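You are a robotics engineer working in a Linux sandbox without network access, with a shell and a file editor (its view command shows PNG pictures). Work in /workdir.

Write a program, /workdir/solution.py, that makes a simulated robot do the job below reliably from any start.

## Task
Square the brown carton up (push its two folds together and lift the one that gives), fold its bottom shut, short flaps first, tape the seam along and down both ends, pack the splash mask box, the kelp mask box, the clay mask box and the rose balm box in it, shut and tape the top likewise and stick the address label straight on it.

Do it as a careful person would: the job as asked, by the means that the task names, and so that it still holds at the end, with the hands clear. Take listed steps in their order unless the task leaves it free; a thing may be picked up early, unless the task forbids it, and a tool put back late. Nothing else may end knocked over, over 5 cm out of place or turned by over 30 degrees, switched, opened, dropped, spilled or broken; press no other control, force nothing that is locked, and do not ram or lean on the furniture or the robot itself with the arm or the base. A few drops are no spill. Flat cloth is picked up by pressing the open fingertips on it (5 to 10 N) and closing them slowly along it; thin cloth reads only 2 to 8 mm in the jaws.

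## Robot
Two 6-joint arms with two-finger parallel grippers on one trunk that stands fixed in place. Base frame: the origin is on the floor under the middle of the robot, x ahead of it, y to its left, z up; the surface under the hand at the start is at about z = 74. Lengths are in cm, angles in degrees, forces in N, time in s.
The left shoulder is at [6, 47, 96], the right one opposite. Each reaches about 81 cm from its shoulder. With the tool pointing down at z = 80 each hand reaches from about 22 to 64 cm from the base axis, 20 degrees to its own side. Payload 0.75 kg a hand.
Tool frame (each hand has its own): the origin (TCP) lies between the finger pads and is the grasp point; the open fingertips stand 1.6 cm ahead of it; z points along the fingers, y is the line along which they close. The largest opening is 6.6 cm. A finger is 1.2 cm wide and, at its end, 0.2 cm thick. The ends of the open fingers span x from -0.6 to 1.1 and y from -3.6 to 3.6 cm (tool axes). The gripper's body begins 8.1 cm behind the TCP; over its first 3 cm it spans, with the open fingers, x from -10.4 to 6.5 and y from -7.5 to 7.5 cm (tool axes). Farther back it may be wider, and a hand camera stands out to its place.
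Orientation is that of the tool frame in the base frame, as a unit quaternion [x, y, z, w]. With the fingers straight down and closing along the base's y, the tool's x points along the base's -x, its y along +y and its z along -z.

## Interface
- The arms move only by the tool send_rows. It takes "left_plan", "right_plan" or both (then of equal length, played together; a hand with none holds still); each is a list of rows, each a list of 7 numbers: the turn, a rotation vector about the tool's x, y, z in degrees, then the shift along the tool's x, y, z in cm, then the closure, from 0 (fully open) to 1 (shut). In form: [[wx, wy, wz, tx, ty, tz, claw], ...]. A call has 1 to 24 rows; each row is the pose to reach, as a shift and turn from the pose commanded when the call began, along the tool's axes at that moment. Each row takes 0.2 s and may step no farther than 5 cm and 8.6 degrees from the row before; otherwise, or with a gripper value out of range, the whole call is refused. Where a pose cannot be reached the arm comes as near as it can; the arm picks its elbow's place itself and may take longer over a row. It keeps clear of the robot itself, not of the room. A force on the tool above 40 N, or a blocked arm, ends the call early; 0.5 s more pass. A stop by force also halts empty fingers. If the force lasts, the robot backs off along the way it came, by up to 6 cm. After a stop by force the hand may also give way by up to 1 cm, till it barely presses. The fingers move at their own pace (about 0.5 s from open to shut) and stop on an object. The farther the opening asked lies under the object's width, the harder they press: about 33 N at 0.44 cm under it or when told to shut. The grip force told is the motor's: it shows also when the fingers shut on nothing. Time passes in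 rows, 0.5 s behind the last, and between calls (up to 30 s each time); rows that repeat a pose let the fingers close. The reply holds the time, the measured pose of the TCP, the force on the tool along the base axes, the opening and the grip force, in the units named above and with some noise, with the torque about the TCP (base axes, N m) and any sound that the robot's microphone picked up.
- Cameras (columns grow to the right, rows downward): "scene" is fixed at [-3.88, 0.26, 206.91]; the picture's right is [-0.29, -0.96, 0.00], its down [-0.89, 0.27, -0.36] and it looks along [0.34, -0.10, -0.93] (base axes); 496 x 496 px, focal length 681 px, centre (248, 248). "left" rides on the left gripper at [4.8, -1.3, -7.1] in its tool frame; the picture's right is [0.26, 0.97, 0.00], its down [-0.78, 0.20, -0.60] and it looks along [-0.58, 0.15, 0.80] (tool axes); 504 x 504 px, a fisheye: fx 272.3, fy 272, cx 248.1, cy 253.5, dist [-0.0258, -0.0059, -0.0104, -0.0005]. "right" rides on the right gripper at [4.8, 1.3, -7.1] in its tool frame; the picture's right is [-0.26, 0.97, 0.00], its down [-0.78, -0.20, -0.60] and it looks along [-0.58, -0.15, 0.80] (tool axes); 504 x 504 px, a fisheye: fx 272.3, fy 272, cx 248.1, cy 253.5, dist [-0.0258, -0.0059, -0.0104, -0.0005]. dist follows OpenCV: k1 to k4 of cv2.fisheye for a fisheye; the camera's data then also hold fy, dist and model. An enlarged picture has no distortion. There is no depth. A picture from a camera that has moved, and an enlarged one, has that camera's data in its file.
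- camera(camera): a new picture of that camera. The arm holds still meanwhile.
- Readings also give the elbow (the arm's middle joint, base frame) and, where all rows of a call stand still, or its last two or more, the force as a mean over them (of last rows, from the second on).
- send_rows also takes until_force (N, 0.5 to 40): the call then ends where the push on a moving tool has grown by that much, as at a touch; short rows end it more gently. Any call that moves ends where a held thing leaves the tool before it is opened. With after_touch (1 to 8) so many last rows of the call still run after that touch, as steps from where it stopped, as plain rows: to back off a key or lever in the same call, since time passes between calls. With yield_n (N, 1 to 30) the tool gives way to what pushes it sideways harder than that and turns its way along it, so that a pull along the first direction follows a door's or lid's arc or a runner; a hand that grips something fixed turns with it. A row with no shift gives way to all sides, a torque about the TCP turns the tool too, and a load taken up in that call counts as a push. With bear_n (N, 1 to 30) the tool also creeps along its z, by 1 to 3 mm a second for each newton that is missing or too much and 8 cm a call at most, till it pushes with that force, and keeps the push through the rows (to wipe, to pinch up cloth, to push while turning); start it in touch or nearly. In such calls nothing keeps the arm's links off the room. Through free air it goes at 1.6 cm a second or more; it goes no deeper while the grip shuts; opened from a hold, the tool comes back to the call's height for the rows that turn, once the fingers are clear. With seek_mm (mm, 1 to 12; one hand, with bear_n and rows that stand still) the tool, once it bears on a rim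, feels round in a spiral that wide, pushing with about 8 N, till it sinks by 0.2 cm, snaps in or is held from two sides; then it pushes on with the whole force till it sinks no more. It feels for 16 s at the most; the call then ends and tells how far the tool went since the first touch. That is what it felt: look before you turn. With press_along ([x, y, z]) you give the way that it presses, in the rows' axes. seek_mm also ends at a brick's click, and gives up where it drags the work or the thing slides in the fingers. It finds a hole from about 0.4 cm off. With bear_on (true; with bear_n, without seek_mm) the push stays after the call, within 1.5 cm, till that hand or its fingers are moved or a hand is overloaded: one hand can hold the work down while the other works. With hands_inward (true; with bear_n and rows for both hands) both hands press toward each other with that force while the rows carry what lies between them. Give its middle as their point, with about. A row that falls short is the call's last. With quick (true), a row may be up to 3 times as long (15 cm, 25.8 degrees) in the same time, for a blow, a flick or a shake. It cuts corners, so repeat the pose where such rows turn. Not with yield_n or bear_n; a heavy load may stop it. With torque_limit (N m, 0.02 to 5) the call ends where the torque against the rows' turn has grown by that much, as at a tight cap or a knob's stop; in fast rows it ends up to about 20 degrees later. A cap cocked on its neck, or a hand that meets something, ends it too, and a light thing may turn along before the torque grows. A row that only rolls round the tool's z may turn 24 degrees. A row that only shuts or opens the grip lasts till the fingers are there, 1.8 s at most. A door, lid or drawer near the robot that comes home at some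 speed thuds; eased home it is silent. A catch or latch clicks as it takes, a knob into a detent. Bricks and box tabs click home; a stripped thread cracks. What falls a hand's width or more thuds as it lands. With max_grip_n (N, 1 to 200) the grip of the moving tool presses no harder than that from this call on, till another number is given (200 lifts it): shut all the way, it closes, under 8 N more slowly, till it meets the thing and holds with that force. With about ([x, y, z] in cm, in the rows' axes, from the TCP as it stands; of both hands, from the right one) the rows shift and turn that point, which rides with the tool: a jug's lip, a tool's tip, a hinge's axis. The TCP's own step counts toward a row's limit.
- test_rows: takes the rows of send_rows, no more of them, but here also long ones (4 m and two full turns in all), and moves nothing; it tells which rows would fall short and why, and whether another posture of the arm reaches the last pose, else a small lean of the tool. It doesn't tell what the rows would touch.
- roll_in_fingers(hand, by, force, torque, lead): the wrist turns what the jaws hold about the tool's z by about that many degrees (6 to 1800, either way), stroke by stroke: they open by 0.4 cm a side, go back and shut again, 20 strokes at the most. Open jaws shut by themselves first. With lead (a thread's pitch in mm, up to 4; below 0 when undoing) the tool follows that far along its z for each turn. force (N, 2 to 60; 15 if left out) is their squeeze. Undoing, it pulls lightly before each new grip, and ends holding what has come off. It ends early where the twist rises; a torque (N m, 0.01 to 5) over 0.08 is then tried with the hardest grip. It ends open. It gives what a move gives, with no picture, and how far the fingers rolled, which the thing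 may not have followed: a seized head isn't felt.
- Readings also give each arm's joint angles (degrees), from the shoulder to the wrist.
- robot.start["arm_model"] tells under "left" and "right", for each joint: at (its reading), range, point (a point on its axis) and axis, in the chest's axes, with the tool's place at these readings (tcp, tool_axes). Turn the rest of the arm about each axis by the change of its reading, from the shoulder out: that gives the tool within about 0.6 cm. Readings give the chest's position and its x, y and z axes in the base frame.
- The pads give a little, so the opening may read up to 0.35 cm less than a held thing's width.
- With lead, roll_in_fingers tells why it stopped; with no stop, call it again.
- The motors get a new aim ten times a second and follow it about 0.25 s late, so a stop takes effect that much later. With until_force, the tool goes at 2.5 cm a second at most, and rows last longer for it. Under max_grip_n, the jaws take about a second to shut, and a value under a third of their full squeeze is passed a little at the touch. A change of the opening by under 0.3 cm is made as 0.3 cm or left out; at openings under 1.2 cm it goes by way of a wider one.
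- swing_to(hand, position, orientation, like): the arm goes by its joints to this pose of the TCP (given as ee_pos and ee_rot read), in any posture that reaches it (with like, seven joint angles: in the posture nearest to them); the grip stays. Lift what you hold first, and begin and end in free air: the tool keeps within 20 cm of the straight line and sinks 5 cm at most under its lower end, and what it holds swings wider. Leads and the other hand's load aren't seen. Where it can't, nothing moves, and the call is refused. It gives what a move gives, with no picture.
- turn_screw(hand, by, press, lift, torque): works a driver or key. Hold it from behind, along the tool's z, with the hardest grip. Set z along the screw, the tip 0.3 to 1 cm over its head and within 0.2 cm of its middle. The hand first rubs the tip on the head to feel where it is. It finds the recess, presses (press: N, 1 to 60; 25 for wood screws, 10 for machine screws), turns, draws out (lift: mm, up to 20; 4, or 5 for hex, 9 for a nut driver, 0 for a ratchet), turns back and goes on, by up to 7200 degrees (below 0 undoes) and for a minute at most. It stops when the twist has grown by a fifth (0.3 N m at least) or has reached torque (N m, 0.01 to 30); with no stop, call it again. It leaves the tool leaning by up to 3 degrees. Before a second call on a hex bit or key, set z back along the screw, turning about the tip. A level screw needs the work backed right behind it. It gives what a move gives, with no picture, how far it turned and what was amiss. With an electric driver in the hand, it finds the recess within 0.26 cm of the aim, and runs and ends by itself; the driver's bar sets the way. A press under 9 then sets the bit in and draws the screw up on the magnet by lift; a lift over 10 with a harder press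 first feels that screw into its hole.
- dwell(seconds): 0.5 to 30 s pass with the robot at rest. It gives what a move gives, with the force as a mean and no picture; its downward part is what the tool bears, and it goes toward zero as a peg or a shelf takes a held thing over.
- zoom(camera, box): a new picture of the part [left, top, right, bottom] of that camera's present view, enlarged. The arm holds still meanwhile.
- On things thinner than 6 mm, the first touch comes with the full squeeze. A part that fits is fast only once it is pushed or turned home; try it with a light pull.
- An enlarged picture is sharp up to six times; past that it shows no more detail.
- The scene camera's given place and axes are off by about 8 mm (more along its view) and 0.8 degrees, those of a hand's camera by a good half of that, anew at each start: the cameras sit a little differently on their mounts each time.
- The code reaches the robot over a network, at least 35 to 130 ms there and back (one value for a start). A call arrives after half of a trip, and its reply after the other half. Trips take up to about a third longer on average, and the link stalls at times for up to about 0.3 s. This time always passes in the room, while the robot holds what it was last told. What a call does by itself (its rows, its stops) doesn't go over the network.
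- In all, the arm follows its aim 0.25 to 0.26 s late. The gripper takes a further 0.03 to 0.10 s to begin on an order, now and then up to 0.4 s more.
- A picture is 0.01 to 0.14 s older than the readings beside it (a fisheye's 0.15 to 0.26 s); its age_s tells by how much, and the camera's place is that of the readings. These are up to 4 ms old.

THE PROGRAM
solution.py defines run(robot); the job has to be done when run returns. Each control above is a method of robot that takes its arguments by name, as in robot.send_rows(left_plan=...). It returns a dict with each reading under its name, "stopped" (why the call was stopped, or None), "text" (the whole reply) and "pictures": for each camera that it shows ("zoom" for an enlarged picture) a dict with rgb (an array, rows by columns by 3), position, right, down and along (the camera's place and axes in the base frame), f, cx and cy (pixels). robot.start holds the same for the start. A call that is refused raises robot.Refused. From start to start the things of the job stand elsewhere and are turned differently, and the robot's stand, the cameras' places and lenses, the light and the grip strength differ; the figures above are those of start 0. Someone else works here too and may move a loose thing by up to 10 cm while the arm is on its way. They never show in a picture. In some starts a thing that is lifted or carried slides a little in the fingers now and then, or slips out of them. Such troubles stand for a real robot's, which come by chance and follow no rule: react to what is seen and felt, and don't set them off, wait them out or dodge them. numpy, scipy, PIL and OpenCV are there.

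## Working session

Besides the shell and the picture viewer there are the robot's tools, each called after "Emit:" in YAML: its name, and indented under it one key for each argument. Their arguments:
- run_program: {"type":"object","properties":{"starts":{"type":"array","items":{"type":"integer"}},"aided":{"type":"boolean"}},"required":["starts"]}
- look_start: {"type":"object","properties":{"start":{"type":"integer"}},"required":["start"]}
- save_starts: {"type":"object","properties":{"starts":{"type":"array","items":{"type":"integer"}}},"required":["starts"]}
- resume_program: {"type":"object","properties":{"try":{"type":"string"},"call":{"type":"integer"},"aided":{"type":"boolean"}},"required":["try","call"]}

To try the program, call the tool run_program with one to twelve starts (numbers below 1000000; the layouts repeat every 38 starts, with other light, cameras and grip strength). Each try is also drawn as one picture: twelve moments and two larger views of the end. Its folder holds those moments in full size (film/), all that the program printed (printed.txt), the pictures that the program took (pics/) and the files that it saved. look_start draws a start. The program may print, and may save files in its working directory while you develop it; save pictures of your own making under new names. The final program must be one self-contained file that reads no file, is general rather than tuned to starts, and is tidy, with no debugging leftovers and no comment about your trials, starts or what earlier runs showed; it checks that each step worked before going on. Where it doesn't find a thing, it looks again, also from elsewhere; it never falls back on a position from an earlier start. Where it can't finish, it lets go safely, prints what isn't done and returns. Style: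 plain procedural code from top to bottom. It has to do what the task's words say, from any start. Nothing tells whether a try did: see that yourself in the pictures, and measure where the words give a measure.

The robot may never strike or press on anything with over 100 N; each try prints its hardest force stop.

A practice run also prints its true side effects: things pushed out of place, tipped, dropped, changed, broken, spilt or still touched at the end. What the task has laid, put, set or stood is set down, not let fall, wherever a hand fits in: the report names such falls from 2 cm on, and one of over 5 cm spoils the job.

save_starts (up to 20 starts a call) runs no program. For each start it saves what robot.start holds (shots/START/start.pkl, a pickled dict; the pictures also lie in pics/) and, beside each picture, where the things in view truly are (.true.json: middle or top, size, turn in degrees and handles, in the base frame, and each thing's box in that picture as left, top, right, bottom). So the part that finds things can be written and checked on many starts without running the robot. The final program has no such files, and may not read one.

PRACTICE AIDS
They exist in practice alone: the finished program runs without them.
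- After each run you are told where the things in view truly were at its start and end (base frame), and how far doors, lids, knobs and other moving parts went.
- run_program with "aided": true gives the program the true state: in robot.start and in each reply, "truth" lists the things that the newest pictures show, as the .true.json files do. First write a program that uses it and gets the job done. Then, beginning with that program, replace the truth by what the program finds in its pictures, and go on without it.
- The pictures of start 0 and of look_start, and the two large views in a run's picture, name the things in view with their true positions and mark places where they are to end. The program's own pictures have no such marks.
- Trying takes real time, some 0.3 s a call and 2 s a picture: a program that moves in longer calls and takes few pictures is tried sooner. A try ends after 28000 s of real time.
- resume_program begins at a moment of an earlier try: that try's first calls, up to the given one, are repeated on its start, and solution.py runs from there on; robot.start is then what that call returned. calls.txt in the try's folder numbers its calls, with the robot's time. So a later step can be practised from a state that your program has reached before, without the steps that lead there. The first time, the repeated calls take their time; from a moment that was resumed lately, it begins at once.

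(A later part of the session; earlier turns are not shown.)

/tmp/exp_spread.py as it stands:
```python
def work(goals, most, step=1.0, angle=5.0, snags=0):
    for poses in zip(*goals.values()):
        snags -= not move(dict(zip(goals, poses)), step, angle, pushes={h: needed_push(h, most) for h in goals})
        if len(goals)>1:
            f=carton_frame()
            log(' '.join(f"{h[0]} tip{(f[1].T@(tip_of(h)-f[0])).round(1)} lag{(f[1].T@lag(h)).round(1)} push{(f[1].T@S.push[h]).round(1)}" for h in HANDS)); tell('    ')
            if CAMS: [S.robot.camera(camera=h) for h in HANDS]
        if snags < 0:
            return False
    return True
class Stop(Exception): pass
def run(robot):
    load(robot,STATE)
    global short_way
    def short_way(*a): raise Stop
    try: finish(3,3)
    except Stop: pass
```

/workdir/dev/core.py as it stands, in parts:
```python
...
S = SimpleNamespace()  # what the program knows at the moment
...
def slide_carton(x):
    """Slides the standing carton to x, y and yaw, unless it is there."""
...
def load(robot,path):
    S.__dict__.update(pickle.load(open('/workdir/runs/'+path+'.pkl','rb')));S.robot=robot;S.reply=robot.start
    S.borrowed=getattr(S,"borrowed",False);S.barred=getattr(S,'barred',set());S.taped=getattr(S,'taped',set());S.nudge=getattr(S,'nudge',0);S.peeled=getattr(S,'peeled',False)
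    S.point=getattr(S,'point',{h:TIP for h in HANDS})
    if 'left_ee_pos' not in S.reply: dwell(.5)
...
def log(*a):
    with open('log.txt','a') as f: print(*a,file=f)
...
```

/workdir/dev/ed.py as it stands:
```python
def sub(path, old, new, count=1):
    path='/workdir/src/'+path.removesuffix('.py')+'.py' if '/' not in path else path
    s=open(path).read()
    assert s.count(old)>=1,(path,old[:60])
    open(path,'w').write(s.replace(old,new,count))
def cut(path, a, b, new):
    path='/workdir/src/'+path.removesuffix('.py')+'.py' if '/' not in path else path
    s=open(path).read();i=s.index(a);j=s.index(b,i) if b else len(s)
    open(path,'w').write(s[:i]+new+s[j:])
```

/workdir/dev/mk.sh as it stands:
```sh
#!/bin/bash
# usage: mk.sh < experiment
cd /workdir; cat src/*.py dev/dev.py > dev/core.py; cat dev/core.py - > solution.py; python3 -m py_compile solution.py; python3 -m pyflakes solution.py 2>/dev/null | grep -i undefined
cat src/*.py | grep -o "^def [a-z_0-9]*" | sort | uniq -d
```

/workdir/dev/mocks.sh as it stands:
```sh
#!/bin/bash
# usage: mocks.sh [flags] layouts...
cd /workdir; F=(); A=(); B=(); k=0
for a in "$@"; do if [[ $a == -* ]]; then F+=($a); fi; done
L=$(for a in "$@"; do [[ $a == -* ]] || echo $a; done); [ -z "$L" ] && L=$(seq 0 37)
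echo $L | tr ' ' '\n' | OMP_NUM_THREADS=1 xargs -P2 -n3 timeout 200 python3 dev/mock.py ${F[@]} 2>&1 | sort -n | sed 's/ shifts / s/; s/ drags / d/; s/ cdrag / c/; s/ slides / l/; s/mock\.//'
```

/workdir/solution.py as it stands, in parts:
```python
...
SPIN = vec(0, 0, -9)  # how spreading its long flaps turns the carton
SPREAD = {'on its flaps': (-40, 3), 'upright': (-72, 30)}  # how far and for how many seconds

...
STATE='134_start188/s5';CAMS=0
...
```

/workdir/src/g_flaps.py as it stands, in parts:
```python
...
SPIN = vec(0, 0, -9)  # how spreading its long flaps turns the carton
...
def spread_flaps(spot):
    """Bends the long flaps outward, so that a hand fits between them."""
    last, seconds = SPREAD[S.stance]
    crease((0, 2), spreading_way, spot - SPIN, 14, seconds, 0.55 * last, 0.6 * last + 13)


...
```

Emit:
resume_program:
  try: "143_start247"
  call: 461

```text
start 247: the program crashed; ended at 813 s after 57 calls; force stops 0; side effects: none; picture: runs/151_start247/film.png
truly, at the start (base frame, cm): brown carton middle [34.6, -9.3, 74.2], turned -66.0 degrees; splash mask box middle [33.9, 9.0, 76.3], turned 12.0 degrees; brown carton inside top [30.0, -11.3, 81.8], turned -66.0 degrees; kelp mask box middle [63.2, 16.5, 75.8], turned -105.0 degrees; clay mask box middle [31.2, 17.9, 76.3], turned 22.0 degrees; rose balm box middle [34.2, 29.3, 75.6], turned -23.0 degrees; address label middle [48.0, 25.5, 81.5], turned -96.0 degrees; label feeder middle [50.6, 25.2, 77.7], turned -96.0 degrees; brown carton left wall middle [33.1, -6.1, 74.8], turned to 2.0 degrees (shut 90.0, open 0.0); brown carton left bottom flap middle [24.9, -9.8, 74.8], turned to 0.0 degrees (shut 90.0, open 0.0); brown carton front bottom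 flap middle [26.0, -13.1, 74.2], turned to 0.0 degrees (shut 90.0, open 0.0); brown carton left top flap middle [41.3, -2.4, 74.8], turned to 0.0 degrees (shut 90.0, open 0.0); brown carton front top flap middle [43.1, -5.5, 74.2], turned to 0.0 degrees (shut 90.0, open 0.0); brown carton back wall middle [40.7, -23.0, 75.1], turned to 178.0 degrees (shut 90.0, open 0.0); brown carton back bottom flap middle [32.1, -26.8, 75.1], turned to 0.0 degrees (shut 90.0, open 0.0); brown carton back top flap middle [49.2, -19.1, 75.1], turned to 0.0 degrees (shut 90.0, open 0.0)
truly, at the end (base frame, cm): brown carton middle [35.0, -16.1, 87.1], turned -32.0 degrees; splash mask box middle [25.8, -44.4, 76.3], turned 89.0 degrees; brown carton inside top [39.1, -9.6, 92.1], turned -32.0 degrees; kelp mask box middle [61.0, 12.7, 75.8], turned -107.0 degrees; clay mask box middle [25.8, 21.3, 76.3], turned 59.0 degrees; rose balm box middle [34.2, 29.3, 75.6], turned -23.0 degrees; address label middle [48.0, 25.5, 81.5], turned -96.0 degrees; brown carton right bottom flap middle [45.5, -13.6, 92.3], turned to 90.6 degrees (shut 90.0, open 0.0); brown carton right wall middle [48.7, -15.6, 87.1], turned to 89.1 degrees (shut 90.0, open 0.0); white clay brush middle [49.5, 51.7, 81.0], turned -90.0 degrees; pink massage stone middle [43.2, 51.8, 78.5], turned -90.0 degrees; kelp oil vial middle [29.7, 54.2, 76.8], turned -90.0 degrees; red tape gun middle [64.2, -34.4, 76.7], turned 118.0 degrees; small pink bowl middle [33.2, 46.7, 75.8], turned -90.0 degrees; jade face roller middle [55.1, 51.8, 80.8], turned -90.0 degrees; brown carton front bottom flap middle [36.7, -13.6, 95.0], turned to 53.4 degrees (shut 90.0, open 0.0)
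truly, parts that move: brown carton left wall turns from 90 (shut) to 0 (open) degrees: 2 at the start, 2 to 135 on the way, 89.1 at the end; brown carton left bottom flap turns from 90 (shut) to 0 (open) degrees: 0 at the start, -1.4 to 148.8 on the way, 89.8 at the end; brown carton front bottom flap turns from 90 (shut) to 0 (open) degrees: 0 at the start, -36.4 to 90.5 on the way, 53.4 at the end; brown carton left top flap turns from 90 (shut) to 0 (open) degrees: 0 at the start, 0 to 0 on the way, 0 at the end; brown carton front top flap turns from 90 (shut) to 0 (open) degrees: 0 at the start, -0.2 to 6.1 on the way, -0.1 at the end; brown carton back wall turns from 90 (shut) to 0 (open) degrees: 178 at the start, 45 to 178 on the way, 90.9 at the end; brown carton back bottom flap turns from 90 (shut) to 0 (open) degrees: 0 at the start, -46.9 to 90.5 on the way, 53.4 at the end; brown carton back top flap turns from 90 (shut) to 0 (open) degrees: 0 at the start, -1.4 to 2.2 on the way, 1.8 at the end
Traceback (most recent call last):
  File "solution.py", line 2670, in run
    travel('right', attach(gun_frame(frame, vec(END + 8, 0, TOP + 4), -10), S.hold['right']))
    ~~~~~~^^^^^^^^^^^^^^^^^^^^^^^^^^^^^^^^^^^^^^^^^^^^^^^^^^^^^^^^^^^^^^^^^^^^^^^^^^^^^^^^^^^
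  File "solution.py", line 997, in travel
    swing({hand: way + [goal]})
    ~~~~~^^^^^^^^^^^^^^^^^^^^^^
  File "solution.py", line 389, in swing
    if not send({hand: joint_path(hand, own) for hand, own in postures.items()}):
           ~~~~^^^^^^^^^^^^^^^^^^^^^^^^^^^^^^^^^^^^^^^^^^^^^^^^^^^^^^^^^^^^^^^^^
  File "solution.py", line 296, in send
    raise Slipped(f'the {name} slipped out of the fingers')
<run_path>.Slipped: the gun slipped out of the fingers
```

```bash
cd /workdir; cut -c1-170 runs/151_start247/log.txt | tail -26
```

```text
  gun fit [-0.31 12.29 -0.16 -0.49 -0.05 -2.95] 0.61
slid the tape gun has slid in the fingers
confirm 760.8 gun True [ 51.12 -45.1   27.91] d [ 1.44 -0.54 -0.32] 0.73
see 776.5 [ 39.11  -9.53 -31.72] corner 89.2 [53. 87. 53. 82.] 0.61
   true 776.5 
recovered 776.5 [ 51.12 -45.1   27.91] [ 49.68 -44.56  28.23] False
confirm 793.8 gun True [ 51.11 -45.08  27.85] d [-0.01  0.02 -0.06] 0.69
gripped t803.8 r tip[ 45.52 -50.83  74.49] lag[ 0.15 -0.19  0.29] r[-0.3  0.2  0.2] push[0. 0. 0.] F[ 0.6 -0.4  0.7] w2.21 q[-17.  26. 129.  83.  20.  56.] 
drooped 14 t805.1 r tip[ 45.54 -50.66  79.89] lag[ 0.17 -0.48  0.04] r[ 0.  -0.1  0.4] push[0. 0. 2.] F[ 0.1 -0.4 -4.9] w2.21 q[-17.  16. 129.  61.  24.  81.] 
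32.4 t808.1 r tip[ 45.62 -50.6   90.82] lag[ 0.11 -0.54 -0.21] r[ 0.1 -0.5  0.4] push[0. 0. 4.] F[ 0.3 -0.6 -5.5] w2.18 q[-17.   0. 124.  35.  39. 111.] 
  ! 813.1 {'stopped': 'stopped in row 20 (right hand): the held thing left the tool; the commanded pose is now the measured one', 'heard': 'thud'}
```

```bash
cd /workdir; grep -n "Slipped('the tape gun has slid" src/i_tape.py; grep -n "(a, 5, -CARD" src/g_flaps.py; (echo "STATE='134_start188/s5';CAMS=0"; sed -n '1,/^    return True/p' /tmp/exp_spread.py; cat <<'E'
def run(robot):
    load(robot,STATE)
    slide_carton(S.packing - SPIN)
    spread_flaps(S.packing)
    log('packing',S.packing,S.spot['carton'])
E
) | dev/mk.sh; sed -n '/^== 6/,/^pack /p' runs/134_start188/log.txt | cut -c1-170 | tail -8
```

```text
155:        raise Slipped('the tape gun has slid in the fingers')
22:    arc = [(a, 5, -CARD / 2) for a in np.linspace(0, last, 2 - int(last / 6))]
   true 1003.4 C[34.6, -9.3, 79.7]y162t90 fbf=90 kw=90 rbf=90 rw=90
crease spreading_way ['1.2', '3.2']
bent t1028.1 l tip[42.82 10.58 87.48] lag[-0.33 -0.37 -0.06] r[-0.3  0.3  0.7] push[-0.8  1.9 -7.4] F[ 2.7 -4.4  3.6] w0.0 q[ 46.  18. 108. -10.  18.  42.] 
 t1028.1 r tip[ 31.1  -14.08  87.49] lag[-0.05  0.29 -0.07] r[-0.6 -0.8  0.2] push[  1.2   1.5 -11.4] F[0.8 1.8 4.4] w0.0 q[35. 24. 99. 36. 71. 32.] 
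 1028.1 C[33.5, -9.2, 79.7]y155t90 fbf=90 ftf=-72 kbf=90 ktf=-74 kw=90 lw=90 rw=90
see 1072.1 [ 36.52  -1.99 -24.36] corner 90.3 [-41.  -1. -43.   0.] 0.59
   true 1072.1 C[33.5, -9.2, 79.7]y155t90 fbf=90 ftf=-42 ktf=-44 kw=90 rbf=90 rw=90
pack splash mask box 24 ('right', array([ 0.  ,  4.7 ,  0.74,  0.  , 20.  ]))
```

Emit:
resume_program:
  try: "134_start188"
  call: 696
  aided: true

```text
start 188: the program ran to its end; ended at 1077 s after 78 calls; force stops 0; side effects: none; picture: runs/152_start188/film.png
truly, at the start (base frame, cm): splash mask box middle [38.5, -7.4, 76.3], turned 166.0 degrees; brown carton inside top [41.2, -23.3, 81.8], turned -90.0 degrees; kelp mask box middle [45.1, 17.4, 75.8], turned -108.0 degrees; clay mask box middle [45.5, 2.0, 76.3], turned 40.0 degrees; rose balm box middle [33.8, 15.5, 75.6], turned -60.0 degrees; address label middle [57.7, 7.8, 81.5], turned -90.0 degrees; brown carton left bottom flap middle [37.2, -19.7, 74.8], turned to 0.0 degrees (shut 90.0, open 0.0); brown carton front bottom flap middle [36.8, -23.3, 74.2], turned to 0.0 degrees (shut 90.0, open 0.0); brown carton left wall middle [46.2, -19.7, 74.8], turned to 2.0 degrees (shut 90.0, open 0.0); brown carton back bottom flap middle [36.8, -38.2, 75.1], turned to 0.0 degrees (shut 90.0, open 0.0); brown carton back wall middle [46.2, -38.2, 75.1], turned to 178.0 degrees (shut 90.0, open 0.0); brown carton left top flap middle [55.2, -19.7, 74.8], turned to 0.0 degrees (shut 90.0, open 0.0); brown carton front top flap middle [55.6, -23.3, 74.2], turned to 0.0 degrees (shut 90.0, open 0.0); label feeder middle [60.3, 7.7, 77.7], turned -90.0 degrees; small pink bowl middle [38.2, 31.7, 75.8], turned -90.0 degrees; brown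 carton back top flap middle [55.6, -38.2, 75.1], turned to 0.0 degrees (shut 90.0, open 0.0)
truly, at the end (base frame, cm): brown carton middle [33.0, -9.5, 79.7], turned 153.0 degrees; splash mask box middle [34.9, -56.2, 76.3], turned 179.0 degrees; brown carton inside top [36.5, -2.7, 74.8], turned 153.0 degrees; kelp mask box middle [45.6, 23.1, 75.8], turned 180.0 degrees; clay mask box middle [58.0, 23.1, 76.3], turned -90.0 degrees; rose balm box middle [30.8, 23.2, 75.6], turned -90.0 degrees; address label middle [57.7, 7.8, 81.5], turned -90.0 degrees; brown carton front top flap middle [31.8, -11.9, 88.1], turned to -43.5 degrees (shut 90.0, open 0.0); brown carton right top flap middle [26.5, 2.4, 88.7], turned to 0.0 degrees (shut 90.0, open 0.0); brown carton back top flap middle [41.3, 6.8, 87.7], turned to -50.8 degrees (shut 90.0, open 0.0); brown carton right wall middle [26.5, 2.5, 79.7], turned to 89.5 degrees (shut 90.0, open 0.0); brown carton left top flap middle [46.4, -7.8, 88.7], turned to -0.0 degrees (shut 90.0, open 0.0); brown carton back wall middle [39.9, 4.2, 79.7], turned to 90.5 degrees (shut 90.0, open 0.0); small pink bowl middle [38.2, 31.7, 75.8], turned -90.0 degrees; brown carton right bottom flap middle [29.9, 0.7, 74.5], turned to 89.8 degrees (shut 90.0, open 0.0); brown carton front bottom flap middle [34.7, -6.1, 74.2], turned to 90.1 degrees (shut 90.0, open 0.0)
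truly, parts that move: brown carton left bottom flap turns from 90 (shut) to 0 (open) degrees: 0 at the start, 0 to 149.1 on the way, 89.8 at the end; brown carton front bottom flap turns from 90 (shut) to 0 (open) degrees: 0 at the start, -35.9 to 90.9 on the way, 90.1 at the end; brown carton left wall turns from 90 (shut) to 0 (open) degrees: 2 at the start, 2 to 135 on the way, 89.5 at the end; brown carton back bottom flap turns from 90 (shut) to 0 (open) degrees: 0 at the start, -47.8 to 90.9 on the way, 90 at the end; brown carton back wall turns from 90 (shut) to 0 (open) degrees: 178 at the start, 45 to 178 on the way, 90.5 at the end; brown carton left top flap turns from 90 (shut) to 0 (open) degrees: 0 at the start, 0 to 0 on the way, -0 at the end; brown carton front top flap turns from 90 (shut) to 0 (open) degrees: 0 at the start, -75.3 to 5.4 on the way, -43.5 at the end; brown carton back top flap turns from 90 (shut) to 0 (open) degrees: 0 at the start, -86.7 to 2.6 on the way, -50.8 at the end
```

```bash
cd /workdir; d=$(ls -d runs/*_start188 | tail -1); echo $d; cut -c1-160 $d/log.txt | tail -38
```

```text
runs/152_start188
   true 1005.6 C[34.5, -9.3, 79.7]y162t90 fbf=90 kw=90 rbf=90 rw=90
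crease spreading_way ['0.5', '5.1']
l tip[ 0.2 10.6 10.7] lag[ 0.1  0.1 -0.2] push[ 0.  -0.5  0. ] r tip[ -0.1 -10.8  10.4] lag[-0.2  0.1  0.1] push[ 0.1  0.4 -0.5]
     1019.6 C[34.6, -9.3, 79.7]y162t90 fbf=90 kbf=90 kw=90 lw=90 rw=90
l tip[ 0.4 10.8 10.7] lag[ 0.4  0.5 -0.1] push[ 0.3 -0.4 -0.6] r tip[ -0.6 -11.2  10.5] lag[-0.2 -0.   0. ] push[-0.2  0.6 -0.1]
     1020.5 C[34.1, -9.2, 79.8]y160t90 fbf=90 ftf=-2 kbf=90 ktf=-2 kw=90 lw=90 rw=90
l tip[ 0.9 11.  10.9] lag[ 0.4  0.8 -0.4] push[ 1.8  0.  -1.4] r tip[ -1.4 -11.4  10.6] lag[ 0.2 -0.3 -0.1] push[-0.7  0.2  0.2]
     1021.3 C[33.4, -8.9, 79.9]y155t89 fbf=90 ftf=-5 kbf=90 ktf=-5 kw=90 lw=90 rw=90
l tip[ 1.2 11.1 10.6] lag[ 0.5  1.1 -0.2] push[ 3.1  1.  -3.2] r tip[ -1.7 -11.9  10.5] lag[ 0.  -0.3 -0.1] push[-0.5 -0.8  0.1]
     1022.2 C[33.0, -9.1, 79.8]y153t90 fbf=90 ftf=-9 kbf=90 ktf=-9 kw=90 lw=90 rw=90
l tip[ 1.7 11.3 10.5] lag[ 0.5  1.3 -0.2] push[ 4.   2.8 -3.8] r tip[ -2.1 -12.4  10.5] lag[-0.  -0.3 -0.2] push[-0.7 -2.  -0.3]
     1023.1 C[32.7, -9.1, 79.9]y151t90 fbf=90 ftf=-14 kbf=90 ktf=-14 kw=90 lw=90 rw=90
l tip[ 1.9 12.3 10.1] lag[ 0.3  0.8 -0.1] push[ 4.6  5.2 -4.5] r tip[ -2.2 -12.8  10.3] lag[ 0.  -0.3 -0.2] push[-1.1 -3.  -1.1]
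     1023.9 C[32.7, -9.1, 79.7]y150t90 fbf=90 ftf=-18 kbf=90 ktf=-28 kw=90 lw=90 rw=90
l tip[ 1.9 13.   9.8] lag[0.3 0.5 0. ] push[ 4.7  6.8 -4.4] r tip[ -2.3 -13.2  10.1] lag[ 0.1 -0.3 -0.3] push[-1.4 -4.2 -1.7]
     1024.7 C[32.6, -9.1, 79.7]y150t90 fbf=90 ftf=-23 kbf=90 ktf=-39 kw=90 lw=90 rw=90
l tip[ 2.5 14.7  9.8] lag[-0.3 -0.7 -0.2] push[ 5.2  7.7 -4.4] r tip[ -2.3 -13.7   9.9] lag[ 0.1 -0.2 -0.3] push[-1.4 -5.2 -2.8]
     1025.5 C[32.6, -9.3, 79.7]y150t90 fbf=90 ftf=-28 kbf=90 ktf=-54 kw=90 lw=90 rw=90
l tip[ 2.5 15.   9.4] lag[-0.3 -0.7 -0.3] push[ 5.   6.2 -5.3] r tip[ -2.4 -14.2   9.6] lag[ 0.2 -0.1 -0.4] push[-1.3 -5.6 -4.2]
     1026.3 C[32.6, -9.4, 79.7]y150t90 fbf=90 ftf=-34 kbf=90 ktf=-57 kw=90 lw=90 rw=90
l tip[ 2.5 15.2  9. ] lag[-0.3 -0.5 -0.3] push[ 4.9  4.8 -6.4] r tip[ -2.4 -14.7   9.1] lag[ 0.2  0.  -0.5] push[-1.  -5.3 -6.3]
     1027.3 C[32.6, -9.4, 79.7]y150t90 fbf=90 ftf=-42 kbf=90 ktf=-60 kw=90 lw=90 rw=90
l tip[ 2.5 15.5  8.4] lag[-0.3 -0.5 -0.3] push[ 4.6  3.7 -7.6] r tip[ -2.4 -15.1   8.5] lag[ 0.2  0.2 -0.4] push[-0.4 -4.4 -8.7]
     1028.1 C[32.6, -9.4, 79.7]y151t90 fbf=90 ftf=-50 kbf=90 ktf=-65 kw=90 lbf=90 lw=90
l tip[ 2.5 15.6  7.9] lag[-0.3 -0.4 -0.3] push[ 4.4  2.6 -8.8] r tip[ -2.5 -15.5   7.7] lag[ 0.3  0.3 -0.2] push[  0.4  -2.9 -11. ]
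     1029.0 C[32.6, -9.4, 79.7]y151t90 fbf=90 ftf=-60 kbf=90 ktf=-68 kw=90 lw=90
l tip[ 2.4 15.8  7.3] lag[-0.2 -0.5 -0.4] push[ 4.   1.7 -9.9] r tip[ -2.4 -15.7   7.1] lag[ 0.2  0.4 -0.1] push[  1.3  -1.1 -12.4]
     1029.8 C[32.7, -9.4, 79.7]y151t90 fbf=90 ftf=-68 kbf=90 ktf=-72 kw=90 lw=90
l tip[ 2.3 16.2  6. ] lag[-0.1 -0.7  0.4] push[  4.1   0.5 -11.4] r tip[ -2.2 -15.8   6.4] lag[-0.   0.3 -0. ] push[  2.    0.7 -13.4]
     1030.6 C[32.9, -9.4, 79.7]y152t90 fbf=90 ftf=-75 kbf=90 ktf=-83 kw=90 lw=90
l tip[ 2.3 16.2  5.9] lag[-0.1 -0.7  0.4] push[  3.9  -0.9 -10.4] r tip[ -2.2 -15.8   6.4] lag[-0.   0.3  0. ] push[  2.1   2.  -13.7]
     1031.4 C[32.9, -9.4, 79.7]y152t90 fbf=90 ftf=-75 kbf=90 ktf=-84 kw=90 lw=90
bent t1031.4 l tip[44.01 12.94 85.42] lag[-0.32 -0.66  0.43] r[0.1 0.6 0.8] push[  3.5  -2.  -10.4] F[1.1 0.1 4.3] w6.61 q[ 42.  19. 110.  -3.  14.  33.] 
 t1031.4 r tip[ 29.82 -16.14  85.85] lag[0.08 0.29 0.01] r[-0.2 -0.8  1.2] push[  2.6   1.2 -13.7] F[-1.9  0.7  6.5] w6.59 q[ 34.  22. 106.  37.  68.  27.] 
 1031.4 C[32.9, -9.4, 79.7]y152t90 fbf=90 ftf=-75 kbf=90 ktf=-84 kw=90 lw=90
see 1074.7 [ 36.34  -2.4  -26.76] corner 90.5 [-46.  -1. -49.   0.] 0.60
   true 1074.7 C[33.0, -9.5, 79.7]y153t90 fbf=90 ftf=-44 ktf=-51 kw=90 rbf=90 rw=90
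packing [ 37.  -2. -27.] [ 36.34  -2.4  -26.76]
```

```bash
cd /workdir; python3 - <<'E'
exec(open('/workdir/dev/ed.py').read())
sub('g_flaps',"'upright': (-72, 30)","'upright': (-68, 30)")
E
dev/mk.sh </dev/null; timeout 70 dev/mocks.sh 26 27 28 29 30 31; dev/final.sh; cp -r src dev/src_ctx22a; cp solution.py dev/cand_153.py
```

```text
undefined set()
unused set()
S unread set() S unset set()
2542 lines, longest 134 []
```

```bash
pkill -f dev/mock.py; cd /workdir; cmp solution.py dev/final.py && echo tidy
```

```text
tidy
```

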